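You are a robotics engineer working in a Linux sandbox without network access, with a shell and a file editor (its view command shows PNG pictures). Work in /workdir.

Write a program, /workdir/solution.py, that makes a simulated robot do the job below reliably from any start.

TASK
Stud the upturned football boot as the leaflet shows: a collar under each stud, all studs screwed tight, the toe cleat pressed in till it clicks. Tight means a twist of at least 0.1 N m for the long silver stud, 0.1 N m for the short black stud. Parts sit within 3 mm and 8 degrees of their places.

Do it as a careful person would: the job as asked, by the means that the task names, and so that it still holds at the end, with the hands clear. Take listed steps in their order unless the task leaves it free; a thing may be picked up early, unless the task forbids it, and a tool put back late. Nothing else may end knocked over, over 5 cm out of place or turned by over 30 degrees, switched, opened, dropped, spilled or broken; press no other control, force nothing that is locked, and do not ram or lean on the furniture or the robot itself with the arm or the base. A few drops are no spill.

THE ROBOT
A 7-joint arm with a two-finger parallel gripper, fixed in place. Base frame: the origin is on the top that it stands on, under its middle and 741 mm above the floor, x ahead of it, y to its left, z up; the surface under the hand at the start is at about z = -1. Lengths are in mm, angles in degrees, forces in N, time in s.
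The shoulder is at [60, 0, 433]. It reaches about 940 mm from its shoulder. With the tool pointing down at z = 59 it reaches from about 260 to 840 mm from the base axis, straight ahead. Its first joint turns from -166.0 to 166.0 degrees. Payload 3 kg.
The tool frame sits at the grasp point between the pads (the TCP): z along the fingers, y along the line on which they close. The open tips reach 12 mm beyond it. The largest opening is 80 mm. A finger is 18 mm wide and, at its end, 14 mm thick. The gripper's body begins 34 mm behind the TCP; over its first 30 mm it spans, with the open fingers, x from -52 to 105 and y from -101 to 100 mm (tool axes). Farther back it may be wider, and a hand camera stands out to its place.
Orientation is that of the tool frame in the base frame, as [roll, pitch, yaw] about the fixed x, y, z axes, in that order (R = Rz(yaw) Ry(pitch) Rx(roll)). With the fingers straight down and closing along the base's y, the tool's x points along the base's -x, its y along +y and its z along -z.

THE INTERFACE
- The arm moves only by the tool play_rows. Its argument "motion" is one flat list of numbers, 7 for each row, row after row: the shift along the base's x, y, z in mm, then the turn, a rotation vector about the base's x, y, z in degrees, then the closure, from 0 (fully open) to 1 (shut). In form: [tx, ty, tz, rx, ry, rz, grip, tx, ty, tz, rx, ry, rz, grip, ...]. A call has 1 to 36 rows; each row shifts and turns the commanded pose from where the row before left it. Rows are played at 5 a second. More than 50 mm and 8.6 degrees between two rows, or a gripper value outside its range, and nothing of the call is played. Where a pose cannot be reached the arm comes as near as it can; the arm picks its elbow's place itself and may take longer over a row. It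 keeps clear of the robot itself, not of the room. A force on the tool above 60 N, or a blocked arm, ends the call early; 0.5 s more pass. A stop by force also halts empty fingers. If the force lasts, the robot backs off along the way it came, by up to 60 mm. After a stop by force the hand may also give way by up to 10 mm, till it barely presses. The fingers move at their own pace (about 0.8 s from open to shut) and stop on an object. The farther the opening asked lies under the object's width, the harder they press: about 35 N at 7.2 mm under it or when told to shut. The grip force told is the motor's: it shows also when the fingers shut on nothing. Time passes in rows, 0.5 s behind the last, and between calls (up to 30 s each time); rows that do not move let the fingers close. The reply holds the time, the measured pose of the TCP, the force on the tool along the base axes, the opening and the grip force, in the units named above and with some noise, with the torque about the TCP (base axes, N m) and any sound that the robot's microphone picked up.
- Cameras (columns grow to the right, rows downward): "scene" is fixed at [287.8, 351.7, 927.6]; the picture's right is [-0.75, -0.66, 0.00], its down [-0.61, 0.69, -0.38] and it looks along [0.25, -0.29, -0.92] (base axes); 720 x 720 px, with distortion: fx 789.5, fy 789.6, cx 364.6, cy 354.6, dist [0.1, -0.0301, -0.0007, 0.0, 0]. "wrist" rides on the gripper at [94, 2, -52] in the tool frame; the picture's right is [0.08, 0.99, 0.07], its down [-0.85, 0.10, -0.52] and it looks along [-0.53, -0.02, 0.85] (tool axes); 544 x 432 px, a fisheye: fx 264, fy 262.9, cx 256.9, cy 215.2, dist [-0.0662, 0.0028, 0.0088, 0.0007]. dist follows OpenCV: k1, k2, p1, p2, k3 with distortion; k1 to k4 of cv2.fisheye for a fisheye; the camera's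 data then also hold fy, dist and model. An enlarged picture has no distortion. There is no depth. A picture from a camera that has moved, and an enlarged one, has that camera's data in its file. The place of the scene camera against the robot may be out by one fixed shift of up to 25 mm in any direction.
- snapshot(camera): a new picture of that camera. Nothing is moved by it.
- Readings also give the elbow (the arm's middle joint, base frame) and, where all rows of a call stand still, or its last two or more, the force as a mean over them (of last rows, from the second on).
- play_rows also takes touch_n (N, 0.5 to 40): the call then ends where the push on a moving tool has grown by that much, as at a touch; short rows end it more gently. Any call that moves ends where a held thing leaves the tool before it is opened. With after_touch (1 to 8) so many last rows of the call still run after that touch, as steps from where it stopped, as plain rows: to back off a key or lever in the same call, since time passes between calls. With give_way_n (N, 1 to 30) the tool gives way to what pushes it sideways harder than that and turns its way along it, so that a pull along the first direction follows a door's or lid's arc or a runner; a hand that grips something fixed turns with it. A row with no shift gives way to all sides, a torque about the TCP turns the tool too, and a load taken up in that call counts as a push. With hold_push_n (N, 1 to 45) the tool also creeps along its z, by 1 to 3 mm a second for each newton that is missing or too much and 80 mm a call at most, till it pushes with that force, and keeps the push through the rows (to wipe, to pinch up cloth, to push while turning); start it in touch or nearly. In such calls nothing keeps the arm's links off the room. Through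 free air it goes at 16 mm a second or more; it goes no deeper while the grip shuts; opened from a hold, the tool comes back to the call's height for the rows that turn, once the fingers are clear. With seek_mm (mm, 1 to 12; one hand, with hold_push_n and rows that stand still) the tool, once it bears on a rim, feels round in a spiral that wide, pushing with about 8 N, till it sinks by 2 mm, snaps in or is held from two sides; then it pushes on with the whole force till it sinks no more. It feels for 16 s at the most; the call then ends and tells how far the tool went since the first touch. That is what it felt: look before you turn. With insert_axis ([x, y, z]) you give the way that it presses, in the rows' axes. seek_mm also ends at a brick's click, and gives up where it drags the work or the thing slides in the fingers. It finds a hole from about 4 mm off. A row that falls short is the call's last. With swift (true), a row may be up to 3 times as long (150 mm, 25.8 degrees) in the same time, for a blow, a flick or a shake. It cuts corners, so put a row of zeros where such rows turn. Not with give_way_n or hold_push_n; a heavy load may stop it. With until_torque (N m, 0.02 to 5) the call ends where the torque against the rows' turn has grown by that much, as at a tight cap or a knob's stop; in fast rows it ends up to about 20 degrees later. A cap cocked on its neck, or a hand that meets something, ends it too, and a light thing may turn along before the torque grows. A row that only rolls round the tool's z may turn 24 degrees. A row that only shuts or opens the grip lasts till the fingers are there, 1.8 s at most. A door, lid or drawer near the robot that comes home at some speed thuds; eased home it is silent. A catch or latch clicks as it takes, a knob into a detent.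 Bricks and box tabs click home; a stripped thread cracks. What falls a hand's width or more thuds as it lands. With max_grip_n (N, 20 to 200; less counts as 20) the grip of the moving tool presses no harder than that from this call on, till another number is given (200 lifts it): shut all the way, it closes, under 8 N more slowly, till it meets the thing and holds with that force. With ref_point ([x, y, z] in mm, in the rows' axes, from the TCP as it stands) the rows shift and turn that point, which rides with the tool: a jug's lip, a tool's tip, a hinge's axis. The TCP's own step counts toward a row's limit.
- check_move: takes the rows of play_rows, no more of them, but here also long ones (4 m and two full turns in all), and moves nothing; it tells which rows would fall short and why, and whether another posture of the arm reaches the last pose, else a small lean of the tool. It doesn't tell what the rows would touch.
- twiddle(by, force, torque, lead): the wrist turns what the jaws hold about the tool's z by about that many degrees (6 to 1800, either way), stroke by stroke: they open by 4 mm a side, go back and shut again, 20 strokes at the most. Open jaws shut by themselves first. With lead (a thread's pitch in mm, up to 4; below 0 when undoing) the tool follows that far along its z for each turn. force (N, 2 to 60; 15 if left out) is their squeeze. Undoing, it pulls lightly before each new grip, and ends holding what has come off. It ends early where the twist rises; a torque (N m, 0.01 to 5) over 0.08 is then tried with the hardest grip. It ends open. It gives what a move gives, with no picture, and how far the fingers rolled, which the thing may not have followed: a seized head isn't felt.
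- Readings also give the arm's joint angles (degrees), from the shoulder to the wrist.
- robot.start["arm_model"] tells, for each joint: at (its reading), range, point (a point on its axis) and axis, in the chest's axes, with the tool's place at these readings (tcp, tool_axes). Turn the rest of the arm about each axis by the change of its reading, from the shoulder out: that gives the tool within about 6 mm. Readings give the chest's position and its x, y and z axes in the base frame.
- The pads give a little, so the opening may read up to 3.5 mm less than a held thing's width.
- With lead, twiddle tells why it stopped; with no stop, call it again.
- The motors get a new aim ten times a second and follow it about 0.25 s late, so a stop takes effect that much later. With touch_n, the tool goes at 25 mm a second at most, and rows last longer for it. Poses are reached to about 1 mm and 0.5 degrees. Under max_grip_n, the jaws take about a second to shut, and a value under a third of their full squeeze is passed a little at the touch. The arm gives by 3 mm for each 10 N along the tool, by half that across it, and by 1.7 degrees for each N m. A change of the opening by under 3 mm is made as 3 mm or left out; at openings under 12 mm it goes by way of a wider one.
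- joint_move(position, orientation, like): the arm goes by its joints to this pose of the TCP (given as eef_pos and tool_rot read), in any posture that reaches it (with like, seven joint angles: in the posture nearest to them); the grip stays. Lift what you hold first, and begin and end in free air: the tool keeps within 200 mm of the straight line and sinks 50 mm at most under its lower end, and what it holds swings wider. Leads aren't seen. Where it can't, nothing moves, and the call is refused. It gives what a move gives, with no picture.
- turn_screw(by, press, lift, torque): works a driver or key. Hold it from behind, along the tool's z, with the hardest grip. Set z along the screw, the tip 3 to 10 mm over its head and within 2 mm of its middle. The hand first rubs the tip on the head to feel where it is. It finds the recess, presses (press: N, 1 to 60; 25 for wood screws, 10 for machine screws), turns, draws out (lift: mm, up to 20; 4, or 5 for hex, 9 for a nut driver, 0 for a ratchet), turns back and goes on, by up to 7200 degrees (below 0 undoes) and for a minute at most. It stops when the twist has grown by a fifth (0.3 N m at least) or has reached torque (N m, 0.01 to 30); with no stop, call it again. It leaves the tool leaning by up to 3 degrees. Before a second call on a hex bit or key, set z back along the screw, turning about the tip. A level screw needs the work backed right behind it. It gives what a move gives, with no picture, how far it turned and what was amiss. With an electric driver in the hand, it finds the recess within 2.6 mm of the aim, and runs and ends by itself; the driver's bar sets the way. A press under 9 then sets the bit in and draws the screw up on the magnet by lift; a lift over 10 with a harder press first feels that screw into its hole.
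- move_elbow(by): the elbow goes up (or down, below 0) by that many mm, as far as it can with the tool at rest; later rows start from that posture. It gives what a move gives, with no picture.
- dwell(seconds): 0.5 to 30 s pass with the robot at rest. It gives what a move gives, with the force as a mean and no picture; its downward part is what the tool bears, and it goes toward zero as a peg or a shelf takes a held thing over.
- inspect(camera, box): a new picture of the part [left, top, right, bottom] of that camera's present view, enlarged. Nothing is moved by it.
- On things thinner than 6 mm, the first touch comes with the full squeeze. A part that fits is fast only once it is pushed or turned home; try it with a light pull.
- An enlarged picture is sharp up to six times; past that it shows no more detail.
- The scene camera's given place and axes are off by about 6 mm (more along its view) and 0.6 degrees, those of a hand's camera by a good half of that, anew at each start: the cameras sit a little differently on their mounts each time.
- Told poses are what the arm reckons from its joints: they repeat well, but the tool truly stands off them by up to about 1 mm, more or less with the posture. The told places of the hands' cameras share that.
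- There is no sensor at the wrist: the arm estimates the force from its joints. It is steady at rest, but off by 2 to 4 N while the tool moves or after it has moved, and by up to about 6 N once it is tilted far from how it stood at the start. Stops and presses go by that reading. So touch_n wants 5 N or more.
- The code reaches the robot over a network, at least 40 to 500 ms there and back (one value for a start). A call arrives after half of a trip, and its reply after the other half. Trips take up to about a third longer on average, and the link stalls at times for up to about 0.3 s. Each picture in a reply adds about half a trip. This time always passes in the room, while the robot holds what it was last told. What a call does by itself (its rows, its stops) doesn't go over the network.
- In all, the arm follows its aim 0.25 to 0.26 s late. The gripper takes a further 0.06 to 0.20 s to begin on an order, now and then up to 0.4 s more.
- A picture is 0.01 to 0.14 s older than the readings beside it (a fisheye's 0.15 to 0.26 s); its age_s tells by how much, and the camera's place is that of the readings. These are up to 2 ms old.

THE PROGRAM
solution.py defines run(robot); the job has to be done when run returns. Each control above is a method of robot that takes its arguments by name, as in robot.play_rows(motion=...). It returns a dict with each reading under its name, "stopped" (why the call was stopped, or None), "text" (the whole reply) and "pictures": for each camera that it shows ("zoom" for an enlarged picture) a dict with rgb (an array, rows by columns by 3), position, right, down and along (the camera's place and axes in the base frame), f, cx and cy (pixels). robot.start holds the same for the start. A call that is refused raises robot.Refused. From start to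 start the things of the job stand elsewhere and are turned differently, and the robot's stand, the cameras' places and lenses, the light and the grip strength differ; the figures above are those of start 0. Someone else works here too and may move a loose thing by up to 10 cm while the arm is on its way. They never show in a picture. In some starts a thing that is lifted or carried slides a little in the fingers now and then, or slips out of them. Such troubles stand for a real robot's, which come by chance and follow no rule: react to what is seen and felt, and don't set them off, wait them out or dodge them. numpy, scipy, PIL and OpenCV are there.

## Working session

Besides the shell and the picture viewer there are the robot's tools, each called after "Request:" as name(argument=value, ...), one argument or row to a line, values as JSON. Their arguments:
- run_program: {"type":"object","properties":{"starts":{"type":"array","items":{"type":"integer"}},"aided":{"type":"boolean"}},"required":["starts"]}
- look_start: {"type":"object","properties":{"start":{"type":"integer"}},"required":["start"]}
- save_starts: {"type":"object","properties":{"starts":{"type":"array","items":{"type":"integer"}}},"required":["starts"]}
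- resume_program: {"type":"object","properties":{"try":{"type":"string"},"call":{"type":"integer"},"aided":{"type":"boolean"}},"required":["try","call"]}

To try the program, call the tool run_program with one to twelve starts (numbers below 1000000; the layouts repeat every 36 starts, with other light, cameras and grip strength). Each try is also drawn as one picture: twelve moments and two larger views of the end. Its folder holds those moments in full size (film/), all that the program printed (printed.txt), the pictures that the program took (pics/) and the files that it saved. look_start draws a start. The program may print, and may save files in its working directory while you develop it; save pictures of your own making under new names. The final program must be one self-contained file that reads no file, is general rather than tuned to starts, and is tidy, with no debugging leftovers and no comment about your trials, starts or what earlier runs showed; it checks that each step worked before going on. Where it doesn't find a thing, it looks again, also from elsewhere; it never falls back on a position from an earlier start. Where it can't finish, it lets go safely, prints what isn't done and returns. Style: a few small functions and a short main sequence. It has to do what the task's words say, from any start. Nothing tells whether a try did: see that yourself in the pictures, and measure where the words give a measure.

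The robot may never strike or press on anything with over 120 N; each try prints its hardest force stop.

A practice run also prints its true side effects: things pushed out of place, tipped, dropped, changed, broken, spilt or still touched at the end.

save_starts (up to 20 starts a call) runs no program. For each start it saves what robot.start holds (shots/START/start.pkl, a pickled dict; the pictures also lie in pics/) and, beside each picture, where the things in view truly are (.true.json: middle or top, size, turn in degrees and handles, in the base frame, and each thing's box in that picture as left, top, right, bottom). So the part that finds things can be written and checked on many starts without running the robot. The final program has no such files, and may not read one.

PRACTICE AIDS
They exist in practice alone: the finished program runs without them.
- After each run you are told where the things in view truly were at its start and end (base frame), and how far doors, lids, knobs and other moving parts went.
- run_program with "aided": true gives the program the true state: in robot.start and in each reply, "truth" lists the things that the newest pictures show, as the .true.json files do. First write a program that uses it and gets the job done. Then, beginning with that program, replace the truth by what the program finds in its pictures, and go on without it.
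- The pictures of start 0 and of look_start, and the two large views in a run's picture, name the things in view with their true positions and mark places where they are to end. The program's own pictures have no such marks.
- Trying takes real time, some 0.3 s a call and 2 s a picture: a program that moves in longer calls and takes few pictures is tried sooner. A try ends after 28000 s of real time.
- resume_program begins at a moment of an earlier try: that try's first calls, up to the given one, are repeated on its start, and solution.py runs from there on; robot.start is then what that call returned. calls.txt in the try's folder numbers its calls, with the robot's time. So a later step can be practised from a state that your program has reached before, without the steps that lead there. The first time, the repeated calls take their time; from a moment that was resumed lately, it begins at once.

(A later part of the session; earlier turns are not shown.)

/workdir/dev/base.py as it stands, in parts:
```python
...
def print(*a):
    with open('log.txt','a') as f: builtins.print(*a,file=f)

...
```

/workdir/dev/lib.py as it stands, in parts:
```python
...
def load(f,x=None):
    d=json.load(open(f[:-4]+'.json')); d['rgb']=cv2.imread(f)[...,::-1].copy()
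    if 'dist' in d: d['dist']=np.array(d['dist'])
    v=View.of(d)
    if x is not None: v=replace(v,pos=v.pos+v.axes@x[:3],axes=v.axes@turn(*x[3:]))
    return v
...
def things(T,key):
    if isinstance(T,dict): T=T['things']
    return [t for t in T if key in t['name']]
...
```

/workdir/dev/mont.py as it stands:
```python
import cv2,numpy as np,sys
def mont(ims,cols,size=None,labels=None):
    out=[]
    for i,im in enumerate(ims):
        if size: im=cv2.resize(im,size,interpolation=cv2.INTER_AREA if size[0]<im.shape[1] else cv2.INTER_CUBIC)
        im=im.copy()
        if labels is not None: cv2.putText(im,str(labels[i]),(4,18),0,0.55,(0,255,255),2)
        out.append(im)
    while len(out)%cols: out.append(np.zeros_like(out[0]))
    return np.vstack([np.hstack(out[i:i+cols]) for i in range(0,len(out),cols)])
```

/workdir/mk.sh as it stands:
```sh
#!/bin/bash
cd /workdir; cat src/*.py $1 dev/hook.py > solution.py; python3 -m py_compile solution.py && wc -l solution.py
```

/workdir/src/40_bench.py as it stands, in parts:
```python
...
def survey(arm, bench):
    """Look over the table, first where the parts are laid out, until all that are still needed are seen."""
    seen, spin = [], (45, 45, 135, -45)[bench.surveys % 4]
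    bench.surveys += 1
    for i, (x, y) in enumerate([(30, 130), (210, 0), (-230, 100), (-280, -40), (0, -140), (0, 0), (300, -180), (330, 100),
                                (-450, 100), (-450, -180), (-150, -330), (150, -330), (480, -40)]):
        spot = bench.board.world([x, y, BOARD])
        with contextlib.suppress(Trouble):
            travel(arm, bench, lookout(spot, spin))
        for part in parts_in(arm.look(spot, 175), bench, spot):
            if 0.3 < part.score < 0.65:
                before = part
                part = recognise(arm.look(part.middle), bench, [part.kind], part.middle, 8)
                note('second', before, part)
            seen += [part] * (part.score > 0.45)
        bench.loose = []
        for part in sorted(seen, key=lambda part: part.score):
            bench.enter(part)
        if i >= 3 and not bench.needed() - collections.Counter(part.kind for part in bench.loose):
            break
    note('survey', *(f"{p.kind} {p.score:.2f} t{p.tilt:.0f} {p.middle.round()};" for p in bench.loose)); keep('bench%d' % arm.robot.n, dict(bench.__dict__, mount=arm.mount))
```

Request:
run_program(
  starts=[43,79,53,65],
)

```text
start 43: the program ran to its end; ended at 1047 s after 307 calls; force stops 0; side effects: none; picture: runs/034_start43/film.png
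truly, at the start (base frame, mm): blue stud collar middle [288.0, 522.0, 12.0], turned -147.0 degrees; blue stud collar middle [407.0, 246.0, 12.0], turned -119.0 degrees; orange stud collar middle [370.0, 391.0, 12.0], turned -8.0 degrees; orange stud collar middle [405.0, 556.0, 12.0], turned 118.0 degrees; orange stud collar middle [237.0, 638.0, -1.0], turned 44.0 degrees; orange stud collar middle [436.0, 446.0, 0.0], turned -112.0 degrees; long silver stud middle [314.0, -20.0, 16.0], turned -82.0 degrees; long silver stud middle [270.0, 63.0, 31.0], turned 119.0 degrees; short black stud middle [311.0, 47.0, 31.0], turned -132.0 degrees; short black stud middle [343.0, 60.0, 31.0], turned -88.0 degrees; short black stud middle [263.0, -12.0, 16.0], turned 135.0 degrees; short black stud middle [335.0, 15.0, 31.0], turned -123.0 degrees; white toe cleat middle [181.0, 500.0, 24.0], turned 90.0 degrees; studding leaflet middle [546.0, 279.0, 127.0], turned -89.0 degrees; football boot stand middle [274.0, 282.0, 71.0], turned -89.0 degrees; studding board middle [276.0, 275.0, 9.0], turned -89.0 degrees
truly, at the end (base frame, mm): blue stud collar middle [288.0, 522.0, 12.0], turned -147.0 degrees; blue stud collar middle [407.0, 246.0, 12.0], turned -119.0 degrees; orange stud collar middle [370.0, 391.0, 12.0], turned -8.0 degrees; orange stud collar middle [405.0, 556.0, 12.0], turned 118.0 degrees; orange stud collar middle [237.0, 638.0, -1.0], turned 44.0 degrees; orange stud collar middle [436.0, 446.0, 0.0], turned -112.0 degrees; long silver stud middle [314.0, -20.0, 16.0], turned -82.0 degrees; long silver stud middle [270.0, 63.0, 31.0], turned 119.0 degrees; short black stud middle [311.0, 47.0, 31.0], turned -132.0 degrees; short black stud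 middle [343.0, 60.0, 31.0], turned -88.0 degrees; short black stud middle [263.0, -12.0, 16.0], turned 135.0 degrees; short black stud middle [335.0, 15.0, 31.0], turned -123.0 degrees; white toe cleat middle [181.0, 500.0, 24.0], turned 90.0 degrees; orange buffing cloth middle [409.0, -152.0, 10.0], its own corners [[357.0, -132.0, -4.0], [295.0, -186.0, 7.0], [509.0, -118.0, -4.0], [465.0, -49.0, -4.0]], 30% lying open

start 79: the program ran to its end; ended at 828 s after 259 calls; force stops 1, the hardest at 60 N; side effects: none; picture: runs/034_start79/film.png
truly, at the start (base frame, mm): blue stud collar middle [288.0, 522.0, 12.0], turned -147.0 degrees; blue stud collar middle [407.0, 246.0, 12.0], turned -119.0 degrees; orange stud collar middle [370.0, 391.0, 12.0], turned -8.0 degrees; orange stud collar middle [405.0, 556.0, 12.0], turned 118.0 degrees; orange stud collar middle [237.0, 638.0, -1.0], turned 44.0 degrees; orange stud collar middle [432.0, 449.0, -1.0], turned -116.0 degrees; long silver stud middle [314.0, -20.0, 16.0], turned -82.0 degrees; long silver stud middle [270.0, 63.0, 31.0], turned 119.0 degrees; short black stud middle [311.0, 47.0, 31.0], turned -132.0 degrees; short black stud middle [343.0, 60.0, 31.0], turned -88.0 degrees; short black stud middle [263.0, -12.0, 16.0], turned 135.0 degrees; short black stud middle [335.0, 15.0, 31.0], turned -123.0 degrees; white toe cleat middle [181.0, 500.0, 24.0], turned 90.0 degrees; studding leaflet middle [546.0, 279.0, 127.0], turned -89.0 degrees; football boot stand middle [274.0, 282.0, 71.0], turned -89.0 degrees; studding board middle [276.0, 275.0, 9.0], turned -89.0 degrees
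truly, at the end (base frame, mm): blue stud collar middle [288.0, 522.0, 12.0], turned -147.0 degrees; blue stud collar middle [407.0, 246.0, 12.0], turned -119.0 degrees; orange stud collar middle [370.0, 391.0, 12.0], turned -8.0 degrees; orange stud collar middle [405.0, 556.0, 12.0], turned 118.0 degrees; orange stud collar middle [237.0, 638.0, -1.0], turned 44.0 degrees; orange stud collar middle [432.0, 449.0, -1.0], turned -116.0 degrees; long silver stud middle [314.0, -20.0, 16.0], turned -82.0 degrees; long silver stud middle [270.0, 63.0, 31.0], turned 119.0 degrees; short black stud middle [311.0, 47.0, 31.0], turned -132.0 degrees; short black stud middle [343.0, 60.0, 31.0], turned -88.0 degrees; short black stud middle [263.0, -12.0, 16.0], turned 135.0 degrees; short black stud middle [335.0, 15.0, 31.0], turned -123.0 degrees; white toe cleat middle [181.0, 500.0, 24.0], turned 90.0 degrees; orange buffing cloth middle [409.0, -152.0, 10.0], its own corners [[357.0, -132.0, -4.0], [295.0, -186.0, 7.0], [509.0, -118.0, -4.0], [465.0, -49.0, -4.0]], 30% lying open

start 53: the program ran to its end; ended at 645 s after 195 calls; force stops 0; side effects: none; picture: runs/034_start53/film.png
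truly, at the start (base frame, mm): blue stud collar middle [393.0, -334.0, 7.0], turned 122.0 degrees; blue stud collar middle [643.0, -367.0, -5.0], turned 129.0 degrees; orange stud collar middle [657.0, -293.0, 7.0], turned -6.0 degrees; orange stud collar middle [698.0, -278.0, 7.0], turned 16.0 degrees; orange stud collar middle [775.0, -229.0, -5.0], turned -95.0 degrees; orange stud collar middle [593.0, -181.0, 7.0], turned 155.0 degrees; long silver stud middle [228.0, -213.0, 22.0], turned 134.0 degrees; long silver stud middle [182.0, -165.0, 22.0], turned 132.0 degrees; short black stud middle [181.0, -212.0, 20.0], turned -47.0 degrees; short black stud middle [227.0, -261.0, 20.0], turned 85.0 degrees; short black stud middle [229.0, -166.0, 20.0], turned -168.0 degrees; short black stud middle [180.0, -260.0, 20.0], turned 134.0 degrees; white toe cleat middle [635.0, -134.0, 19.0], turned -1.0 degrees; studding leaflet middle [361.0, -483.0, 124.0], turned -178.0 degrees; football boot stand middle [418.0, -217.0, 64.0], turned 179.0 degrees; studding board middle [418.0, -217.0, 4.0], turned 179.0 degrees
truly, at the end (base frame, mm): blue stud collar middle [393.0, -334.0, 7.0], turned 122.0 degrees; blue stud collar middle [643.0, -367.0, -5.0], turned 129.0 degrees; orange stud collar middle [657.0, -293.0, 7.0], turned -6.0 degrees; orange stud collar middle [698.0, -278.0, 7.0], turned 16.0 degrees; orange stud collar middle [775.0, -229.0, -5.0], turned -95.0 degrees; orange stud collar middle [593.0, -181.0, 7.0], turned 155.0 degrees; long silver stud middle [182.0, -165.0, 22.0], turned 132.0 degrees; short black stud middle [229.0, -166.0, 20.0], turned -168.0 degrees; white toe cleat middle [635.0, -134.0, 19.0], turned -1.0 degrees;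 blue work t-shirt middle [898.0, -348.0, 35.0], its own corners (two of the hem, then the upper outer ends) [[892.0, -254.0, -5.0], [917.0, -359.0, -7.0], [771.0, -265.0, 3.0], [959.0, -281.0, -8.0]], the middle of its top edge [864.0, -458.0, -5.0], 12% lying open; football boot stand middle [418.0, -217.0, 64.0], turned 179.0 degrees

start 65: the simulator could not run this start; take another
```

```bash
cd /workdir; cat > dev/t_sec.py <<'E'
from lib import *
import re
for d in sys.argv[1:]:
    s=int(d.split('start')[1]); T=json.load(open(glob.glob(f'/workdir/shots/{s%36}/pics/*scene.true.json')[0]))
    T=things(T,'stud ')+things(T,' stud')+things(T,'cleat')
    real=[];ph=[]
    for l in open(f'/workdir/runs/{d}/log.txt'):
        if l.startswith('second'):
            (k0,p0,t0,s0),(k1,p1,t1,s1)=re.findall(r'<(.*?) \[(.*?)\] yaw \S+ tilt (\S+) s \S+ sc (\S+)>',l)
            p=np.array(p0.split(),float); t=min(T,key=lambda t:np.linalg.norm(t['centre']-p))
            if np.linalg.norm(t['centre']-p)<13: real.append(f"{t['name'].split()[1][:4]}{t['centre'][0]:.0f}:{k0[:4]}{s0}t{float(t0):.0f}>{k1[:4]}{s1}t{float(t1):.0f}")
            else: ph.append((float(s0),float(s1),k1,p.round()))
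    print(d,*sorted(real)); print(len(ph),'phantoms',sum(a[0]>.45 for a in ph),sum(a[0]>.38 for a in ph),[a for a in ph if a[1]>.42])
E
cd dev; python3 t_sec.py 034_start43 034_start79 034_start53; grep -h "stops so far" ../runs/034_start79/log.txt | head -1 | cut -c1-400; tail -qn1 ../runs/034*/log.txt
```

```text
034_start43 blac263:blac0.48t180>blac0.60t91 blac263:blac0.51t86>blac0.57t91 blac263:blac0.51t87>blac0.57t91 blac263:blac0.54t42>blac0.65t90 blac263:blac0.54t53>blac0.50t52 blac263:blac0.54t53>blac0.52t57 blac263:blac0.55t83>blac0.69t89 blac263:blac0.57t61>blac0.61t60 blac263:blac0.58t88>blac0.65t88 blac311:blac0.42t180>blac0.46t63 blac311:blac0.46t91>blac0.52t90 blac311:blac0.47t74>blac0.52t90 blac311:blac0.55t180>blac0.50t180 blac311:blac0.57t62>blac0.66t92 blac335:blac0.56t0>blac0.63t90 blac335:blac0.57t0>blac0.65t90 blac335:blac0.61t0>blac0.54t0 blac335:blac0.62t0>blac0.54t0 blac335:blac0.62t56>blac0.60t89 blac343:blac0.50t0>blac0.73t94 blac343:blac0.51t0>blac0.54t94 blac343:blac0.53t0>blac0.53t93 blac343:blac0.53t0>blac0.65t100 blac343:blac0.54t0>blac0.55t93 blac343:blac0.54t0>blac0.63t87 blac343:blac0.54t0>blac0.64t100 blac343:blac0.57t0>blac0.64t87 blac343:silv0.53t91>silv0.56t91 blac343:silv0.54t90>silv0.58t90 silv270:clea0.43t65>clea0.39t60 silv270:clea0.47t57>clea0.42t60 silv270:clea0.49t0>clea0.41t0 silv270:oran0.59t132>oran0.54t133 silv270:silv0.40t59>silv0.62t90 silv270:silv0.42t89>silv0.46t88 silv270:silv0.46t95>silv0.49t85 silv270:silv0.51t96>silv0.50t85 silv314:clea0.37t44>clea0.21t55 silv314:clea0.37t59>clea0.39t60 silv314:clea0.43t65>clea0.38t61 silv314:silv0.31t55>silv0.46t90 silv314:silv0.47t93>silv0.50t91 stud370:clea0.39t62>clea0.39t58 stud370:oran0.62t0>oran0.67t0 stud405:clea0.36t58>clea0.38t59 stud432:silv0.51t50>silv0.44t53 toe181:clea0.42t0>clea0.97t0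 toe181:clea0.44t46>clea0.97t0 toe181:silv0.33t0>silv0.42t0 toe181:silv0.36t90>silv0.39t0
121 phantoms 18 45 [(0.35, 0.58, 'cleat', array([564., 466.,   7.])), (0.49, 0.45, 'silver stud', array([371., 397.,  26.])), (0.49, 0.52, 'silver stud', array([365., 389.,  26.])), (0.3, 0.45, 'cleat', array([219.,  84.,  28.])), (0.41, 0.44, 'silver stud', array([371., 385.,  26.])), (0.42, 0.44, 'silver stud', array([371., 384.,  26.])), (0.5, 0.51, 'silver stud', array([401., 555.,  26.])), (0.36, 0.43, 'silver stud', array([567., 466.,   4.])), (0.52, 0.45, 'silver stud', array([370., 397.,  26.])), (0.36, 0.43, 'cleat', array([328., 713.,   6.])), (0.52, 0.52, 'silver stud', array([370., 388.,  26.])), (0.52, 0.51, 'silver stud', array([371., 388.,  26.])), (0.5, 0.51, 'cleat', array([346.,  86.,  33.])), (0.55, 0.52, 'cleat', array([346.,  86.,  23.])), (0.32, 0.48, 'cleat', array([334.,  95.,  34.])), (0.45, 0.47, 'cleat', array([345.,  83.,  34.])), (0.46, 0.48, 'cleat', array([345.,  83.,  34.])), (0.53, 0.5, 'cleat', array([345.,  86.,  23.])), (0.48, 0.43, 'cleat', array([290., -20.,  13.])), (0.41, 0.44, 'cleat', array([322., 652.,   6.])), (0.55, 0.47, 'silver stud', array([400., 555.,  26.])), (0.39, 0.43, 'cleat', array([331., 702.,   1.])), (0.46, 0.49, 'cleat', array([287., -20.,  19.]))]
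034_start79 blac263:blac0.43t180>blac0.58t91 blac263:blac0.44t87>blac0.61t91 blac263:blac0.49t57>blac0.63t90 blac263:blac0.52t84>blac0.69t90 blac263:blac0.56t60>blac0.57t53 blac263:blac0.57t59>blac0.55t54 blac311:blac0.40t180>blac0.49t62 blac311:blac0.43t180>blac0.49t61 blac311:blac0.50t91>blac0.50t90 blac311:blue0.59t125>blue0.44t128 blac335:blac0.53t0>blac0.67t97 blac335:blac0.54t0>blac0.58t90 blac335:blac0.56t0>blac0.58t90 blac335:blac0.56t0>blac0.66t97 blac335:blac0.62t100>blac0.66t98 blac335:blac0.63t0>blac0.52t0 blac335:blac0.64t0>blac0.59t0 blac343:blac0.46t0>blac0.63t88 blac343:blac0.49t0>blac0.63t88 blac343:blac0.51t0>blac0.68t98 blac343:blac0.56t97>silv0.58t88 blac343:blac0.58t88>blac0.64t88 blac343:blac0.60t94>blac0.69t92 blac343:blac0.61t87>blac0.64t88 blac343:blac0.64t98>blac0.63t97 blac343:clea0.50t87>clea0.40t55 silv270:blue0.45t51>blue0.46t126 silv270:blue0.52t127>blue0.49t180 silv270:blue0.59t129>blue0.62t128 silv270:oran0.59t129>oran0.62t127 silv270:silv0.43t56>silv0.60t89 silv270:silv0.53t87>silv0.54t86 silv270:silv0.57t87>silv0.54t86 silv314:blue0.59t118>blue0.44t180 silv314:silv0.45t90>silv0.55t90 silv314:silv0.45t92>silv0.51t91 silv314:silv0.46t92>silv0.60t94 stud370:oran0.63t115>oran0.56t51 stud405:blac0.53t180>blac0.57t63 stud405:blac0.53t63>blac0.57t61 toe181:silv0.39t92>silv0.38t0 toe181:silv0.39t92>silv0.41t0 toe181:silv0.39t92>silv0.43t92
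125 phantoms 18 52 [(0.55, 0.48, 'silver stud', array([406., 245.,  26.])), (0.41, 0.45, 'cleat', array([239.,  18.,  23.])), (0.45, 0.43, 'orange collar', array([ 342., -112.,    8.])), (0.49, 0.56, 'cleat', array([566., 466.,   8.])), (0.48, 0.52, 'silver stud', array([398., 559.,  26.])), (0.54, 0.45, 'silver stud', array([408., 245.,  26.])), (0.41, 0.46, 'cleat', array([239.,  18.,  23.])), (0.42, 0.47, 'cleat', array([297., -15.,  20.])), (0.46, 0.45, 'orange collar', array([ 342., -112.,    8.])), (0.47, 0.44, 'orange collar', array([ 342., -112.,    8.])), (0.47, 0.59, 'cleat', array([566., 467.,   8.])), (0.31, 0.43, 'blue collar', array([399., 651.,   5.])), (0.51, 0.51, 'silver stud', array([398., 559.,  26.])), (0.49, 0.55, 'cleat', array([347.,  88.,  35.])), (0.55, 0.55, 'cleat', array([347.,  88.,  23.])), (0.31, 0.52, 'cleat', array([336.,  95.,  34.])), (0.43, 0.5, 'cleat', array([347.,  84.,  33.])), (0.49, 0.5, 'cleat', array([347.,  87.,  23.])), (0.58, 0.48, 'cleat', array([289., -18.,  14.])), (0.44, 0.44, 'orange collar', array([ 339., -104.,    8.])), (0.46, 0.45, 'cleat', array([141., 209.,  19.])), (0.42, 0.6, 'blue collar', array([334., 402.,  30.])), (0.43, 0.6, 'cleat', array([147., 158.,  20.])), (0.54, 0.55, 'silver stud', array([353., 136.,  17.])), (0.54, 0.65, 'cleat', array([349.,  86.,  33.])), (0.61, 0.64, 'cleat', array([348.,  83.,  23.])), (0.55, 0.54, 'cleat', array([291., -17.,  20.]))]
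034_start53 silv182:blue0.58t31>blue0.41t36 silv182:silv0.55t0>silv0.63t0 silv182:silv0.58t0>silv0.60t0 silv182:silv0.59t0>silv0.54t0 silv182:silv0.60t0>silv0.53t0 silv228:silv0.54t0>silv0.60t0 silv228:silv0.55t0>silv0.70t0 silv228:silv0.57t0>silv0.69t0 stud698:blac0.57t60>blac0.59t60 toe635:silv0.40t0>silv0.37t0 toe635:silv0.40t0>silv0.38t0
74 phantoms 4 18 [(0.52, 0.52, 'blue collar', array([1005., -284.,    4.])), (0.32, 0.44, 'blue collar', array([ 829., -278.,    4.])), (0.41, 0.44, 'cleat', array([ 790., -273.,    2.])), (0.35, 0.51, 'cleat', array([ 751., -321.,   -4.]))]
  #37 play32 {'touch_n': 6} t 78.90 [265.3,314.9,141.2] [-179.9,0.0,-123.1] F [1.1,1.8,0.9] Tz -0.05 o 15.70 q [68,15,-8,158,14,8,-10] stops so far: 1, the hardest at 60 N stopped in row 20: the force on the tool passed its limit at 60 N (the readings are from after the stop)
real 1467.59 cpu 802.49
real 882.00 cpu 444.65
real 1189.97 cpu 639.46
```

```bash
cd /workdir && grep "passed its limit" runs/0[23]*/log.txt | sed -E 's/runs.//; s/.log.txt://; s/ t [0-9.]+//; s/Tz.* o / o /; s/q \[[^]]*\]//; s/\(the readings.*//; s/stops so far.*stopped//' | cut -c1-220; grep -h "play32 {'touch_n': 6}" runs/033*/log.txt | sed -E 's/ t [0-9.]+//; s/q \[[^]]*\]//' | cut -c1-260 | head -5
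```

```text
020_start7  #36 play32 {'touch_n': 6} [264.3,314.5,140.9] [-180.0,-0.1,-123.2] F [-0.8,-0.6,0.7]  o 15.70   in row 20: the force on the tool passed its limit at 60 N 
028_start12  #36 play32 {'touch_n': 6} [523.3,-103.9,130.3] [179.7,-0.1,167.3] F [-0.2,0.5,0.9]  o 15.80   in row 19: the force on the tool passed its limit at 60 N 
029_start17  #652 play12 {'hold_push_n': 25} [297.0,-161.0,142.0] [179.9,0.0,145.7] F [2.2,-3.5,0.6]  o 0.10   in row 2: the force on the tool passed its limit at 77 N 
029_start2  #529 play5  [430.8,26.8,146.6] [-179.9,-0.1,-175.8] F [3.8,1.0,-1.0]  o 0.00   in row 2: the force on the tool passed its limit at 60 N 
029_start21  #581 play12 {'hold_push_n': 25} [364.5,99.7,138.4] [-180.0,-0.1,-161.9] F [-2.4,-1.4,-1.2]  o 0.00  heard: snap  in row 3: the force on the tool passed its limit at 82 N 
030_start0  #365 play19 {'touch_n': 6} [452.6,51.9,144.5] [179.6,20.7,-88.0] F [0.0,-3.6,5.0]  o 12.60   in row 6: the force on the tool passed its limit at 60 N 
030_start13  #115 play12  [620.6,223.9,113.0] [-179.7,-40.4,-168.8] F [3.4,-1.3,4.9]  o 28.90   in row 9: the force on the tool passed its limit at 60 N 
033_start57  #39 play32 {'touch_n': 6} [475.3,182.1,127.8] [-180.0,-0.1,-156.0] F [0.9,1.9,0.7]  o 15.80   in row 20: the force on the tool passed its limit at 60 N 
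034_start79  #37 play32 {'touch_n': 6} [265.3,314.9,141.2] [-179.9,0.0,-123.1] F [1.1,1.8,0.9]  o 15.70   in row 20: the force on the tool passed its limit at 60 N 
  #39 play32 {'touch_n': 6} [519.3,127.1,127.7] [179.9,0.0,-164.5] F [0.0,0.0,0.6] Tz 0.03 o 15.70  stopped in row 20: the force on the tool changed by as much as was asked
  #39 play32 {'touch_n': 6} [518.0,242.6,124.8] [179.9,0.1,-152.1] F [-0.5,0.6,2.3] Tz 0.08 o 16.30  stopped in row 20: the force on the tool changed by as much as was asked
  #39 play32 {'touch_n': 6} [334.5,399.3,129.2] [180.0,0.1,-124.6] F [-0.1,-0.8,0.8] Tz -0.09 o 15.80  stopped in row 21: the force on the tool changed by as much as was asked
  #49 play32 {'touch_n': 6} [265.7,314.4,141.2] [-180.0,0.0,-123.2] F [-0.5,-1.2,2.2] Tz 0.10 o 16.10  stopped in row 21: the force on the tool changed by as much as was asked
  #39 play32 {'touch_n': 6} [505.4,160.2,127.5] [-180.0,0.0,-160.2] F [0.1,0.9,0.0] Tz 0.26 o 16.00  stopped in row 20: the force on the tool changed by as much as was asked
```

```bash
cd /workdir && grep -m1 -E "leant|hardest press|blocked" runs/02[89]*/log.txt runs/03*/log.txt | sed -E 's/runs.//; s/.log.txt://; s/ t [0-9.]+//; s/Tz.* o / o /' | cut -c1-320; sed -i 's/if 0.3 < part.score < 0.65/if 0.36 < part.score < 0.65/' src/40_bench.py; ./mk.sh; cat runs/03*/log.txt | grep -E "^  #" | sed -E 's/.* q \[[^]]*\]//; s/[-0-9.]+/N/g' | grep -v "^  #" | cut -c1-150 | sort | uniq -c | sort -rn | head -30
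```

```text
031_start32  #16 play34  [138.4,-324.7,418.8] [-177.1,-2.3,104.9] F [1.5,1.5,-1.7]  o 79.90 q [-44,-42,-29,154,-23,69,19] the wrist leant on something, up to 68 N hardest press of base, trunk or arm so far: 62 N stops so far: 1 stopped in row 26: the arm was blocked (hand on something outside)
1561 solution.py
  19030 
   1218  stopped in row N: the force on the tool changed by as much as was asked
    948  stops so far: N, the hardest at N N
    383  fingers rolled: N strokes: N
    239  fingers rolled: N strokes: N stopped: the twist at the wrist rose to the torque asked for
     66  stops so far: N, the hardest at N N stopped in row N: the force on the tool changed by as much as was asked
     26  heard: snap
     21  stops so far: N, the hardest at N N fingers rolled: N strokes: N
     15  stops so far: N, the hardest at N N fingers rolled: N strokes: N stopped: the twist at the wrist rose to the torque asked for
     15  out of reach, approached as far as the arm can: row N (row N: joint N, N at its end (N is at the shoulder); short by N mm and N degrees)
     12  out of reach, approached as far as the arm can: row N (row N: joint N at its end (N is at the shoulder); short by N mm and N degrees)
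     10  heard: snap stopped in row N: the force on the tool changed by as much as was asked
      5  heard: thud stopped in row N: the held thing left the tool
      4  stops so far: N, the hardest at N N stopped in row N: the force on the tool passed its limit at N N (the readings are from after the stop)
      4  out of reach, approached as far as the arm can: row N (row N: the arm would meet the robot's body; short by N mm and N degrees)
      3  stopped in row N: the held thing left the tool
      3  heard: snap stops so far: N, the hardest at N N
      1  the wrist leant on something, up to N N hardest press of base, trunk or arm so far: N N stops so far: N stopped in row N: the arm was blocked (hand o
      1  out of reach, approached as far as the arm can: row N (row N: joint N, N, N at its end (N is at the shoulder); short by N mm and N degrees)
      1  heard: thud
      1  fingers rolled: N strokes: N stopped: it turns too hard, or the strokes slip, at about N N m
```

```bash
cd /workdir && f=$(grep -l "turns too hard" runs/03*/log.txt); echo $f; grep -B12 -A14 "turns too hard" $f | grep -E "twid|mispl|====" | sed -E "s/\{.*\}//" | cut -c1-260
```

```text
runs/031_start26/log.txt
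===== screw_in black stud [76, 26.70, 0] 0
  #389 twid0  t 1131.60 [593.3,256.5,137.1] [180.0,0.3,-175.0] F [-0.2,0.3,0.6] Tz 0.01 o 23.80 q [24,35,1,117,-2,28,22] fingers rolled: 749.0 strokes: 7 stopped: it turns too hard, or the strokes slip, at about 0.16 N m
  #396 twid0  t 1201.50 [592.3,256.8,137.7] [180.0,-0.3,-160.1] F [-0.2,0.4,-0.5] Tz 0.00 o 25.10 q [21,35,5,116,-6,29,10] fingers rolled: 950.0 strokes: 7
  #403 twid0  t 1224.00 [593.0,256.2,140.8] [179.6,0.0,-83.6] F [0.1,0.3,-1.0] Tz 0.03 o 26.00 q [6,37,19,116,-22,31,-56] fingers rolled: 31.0 strokes: 2 stopped: the twist at the wrist rose to the torque asked for
```

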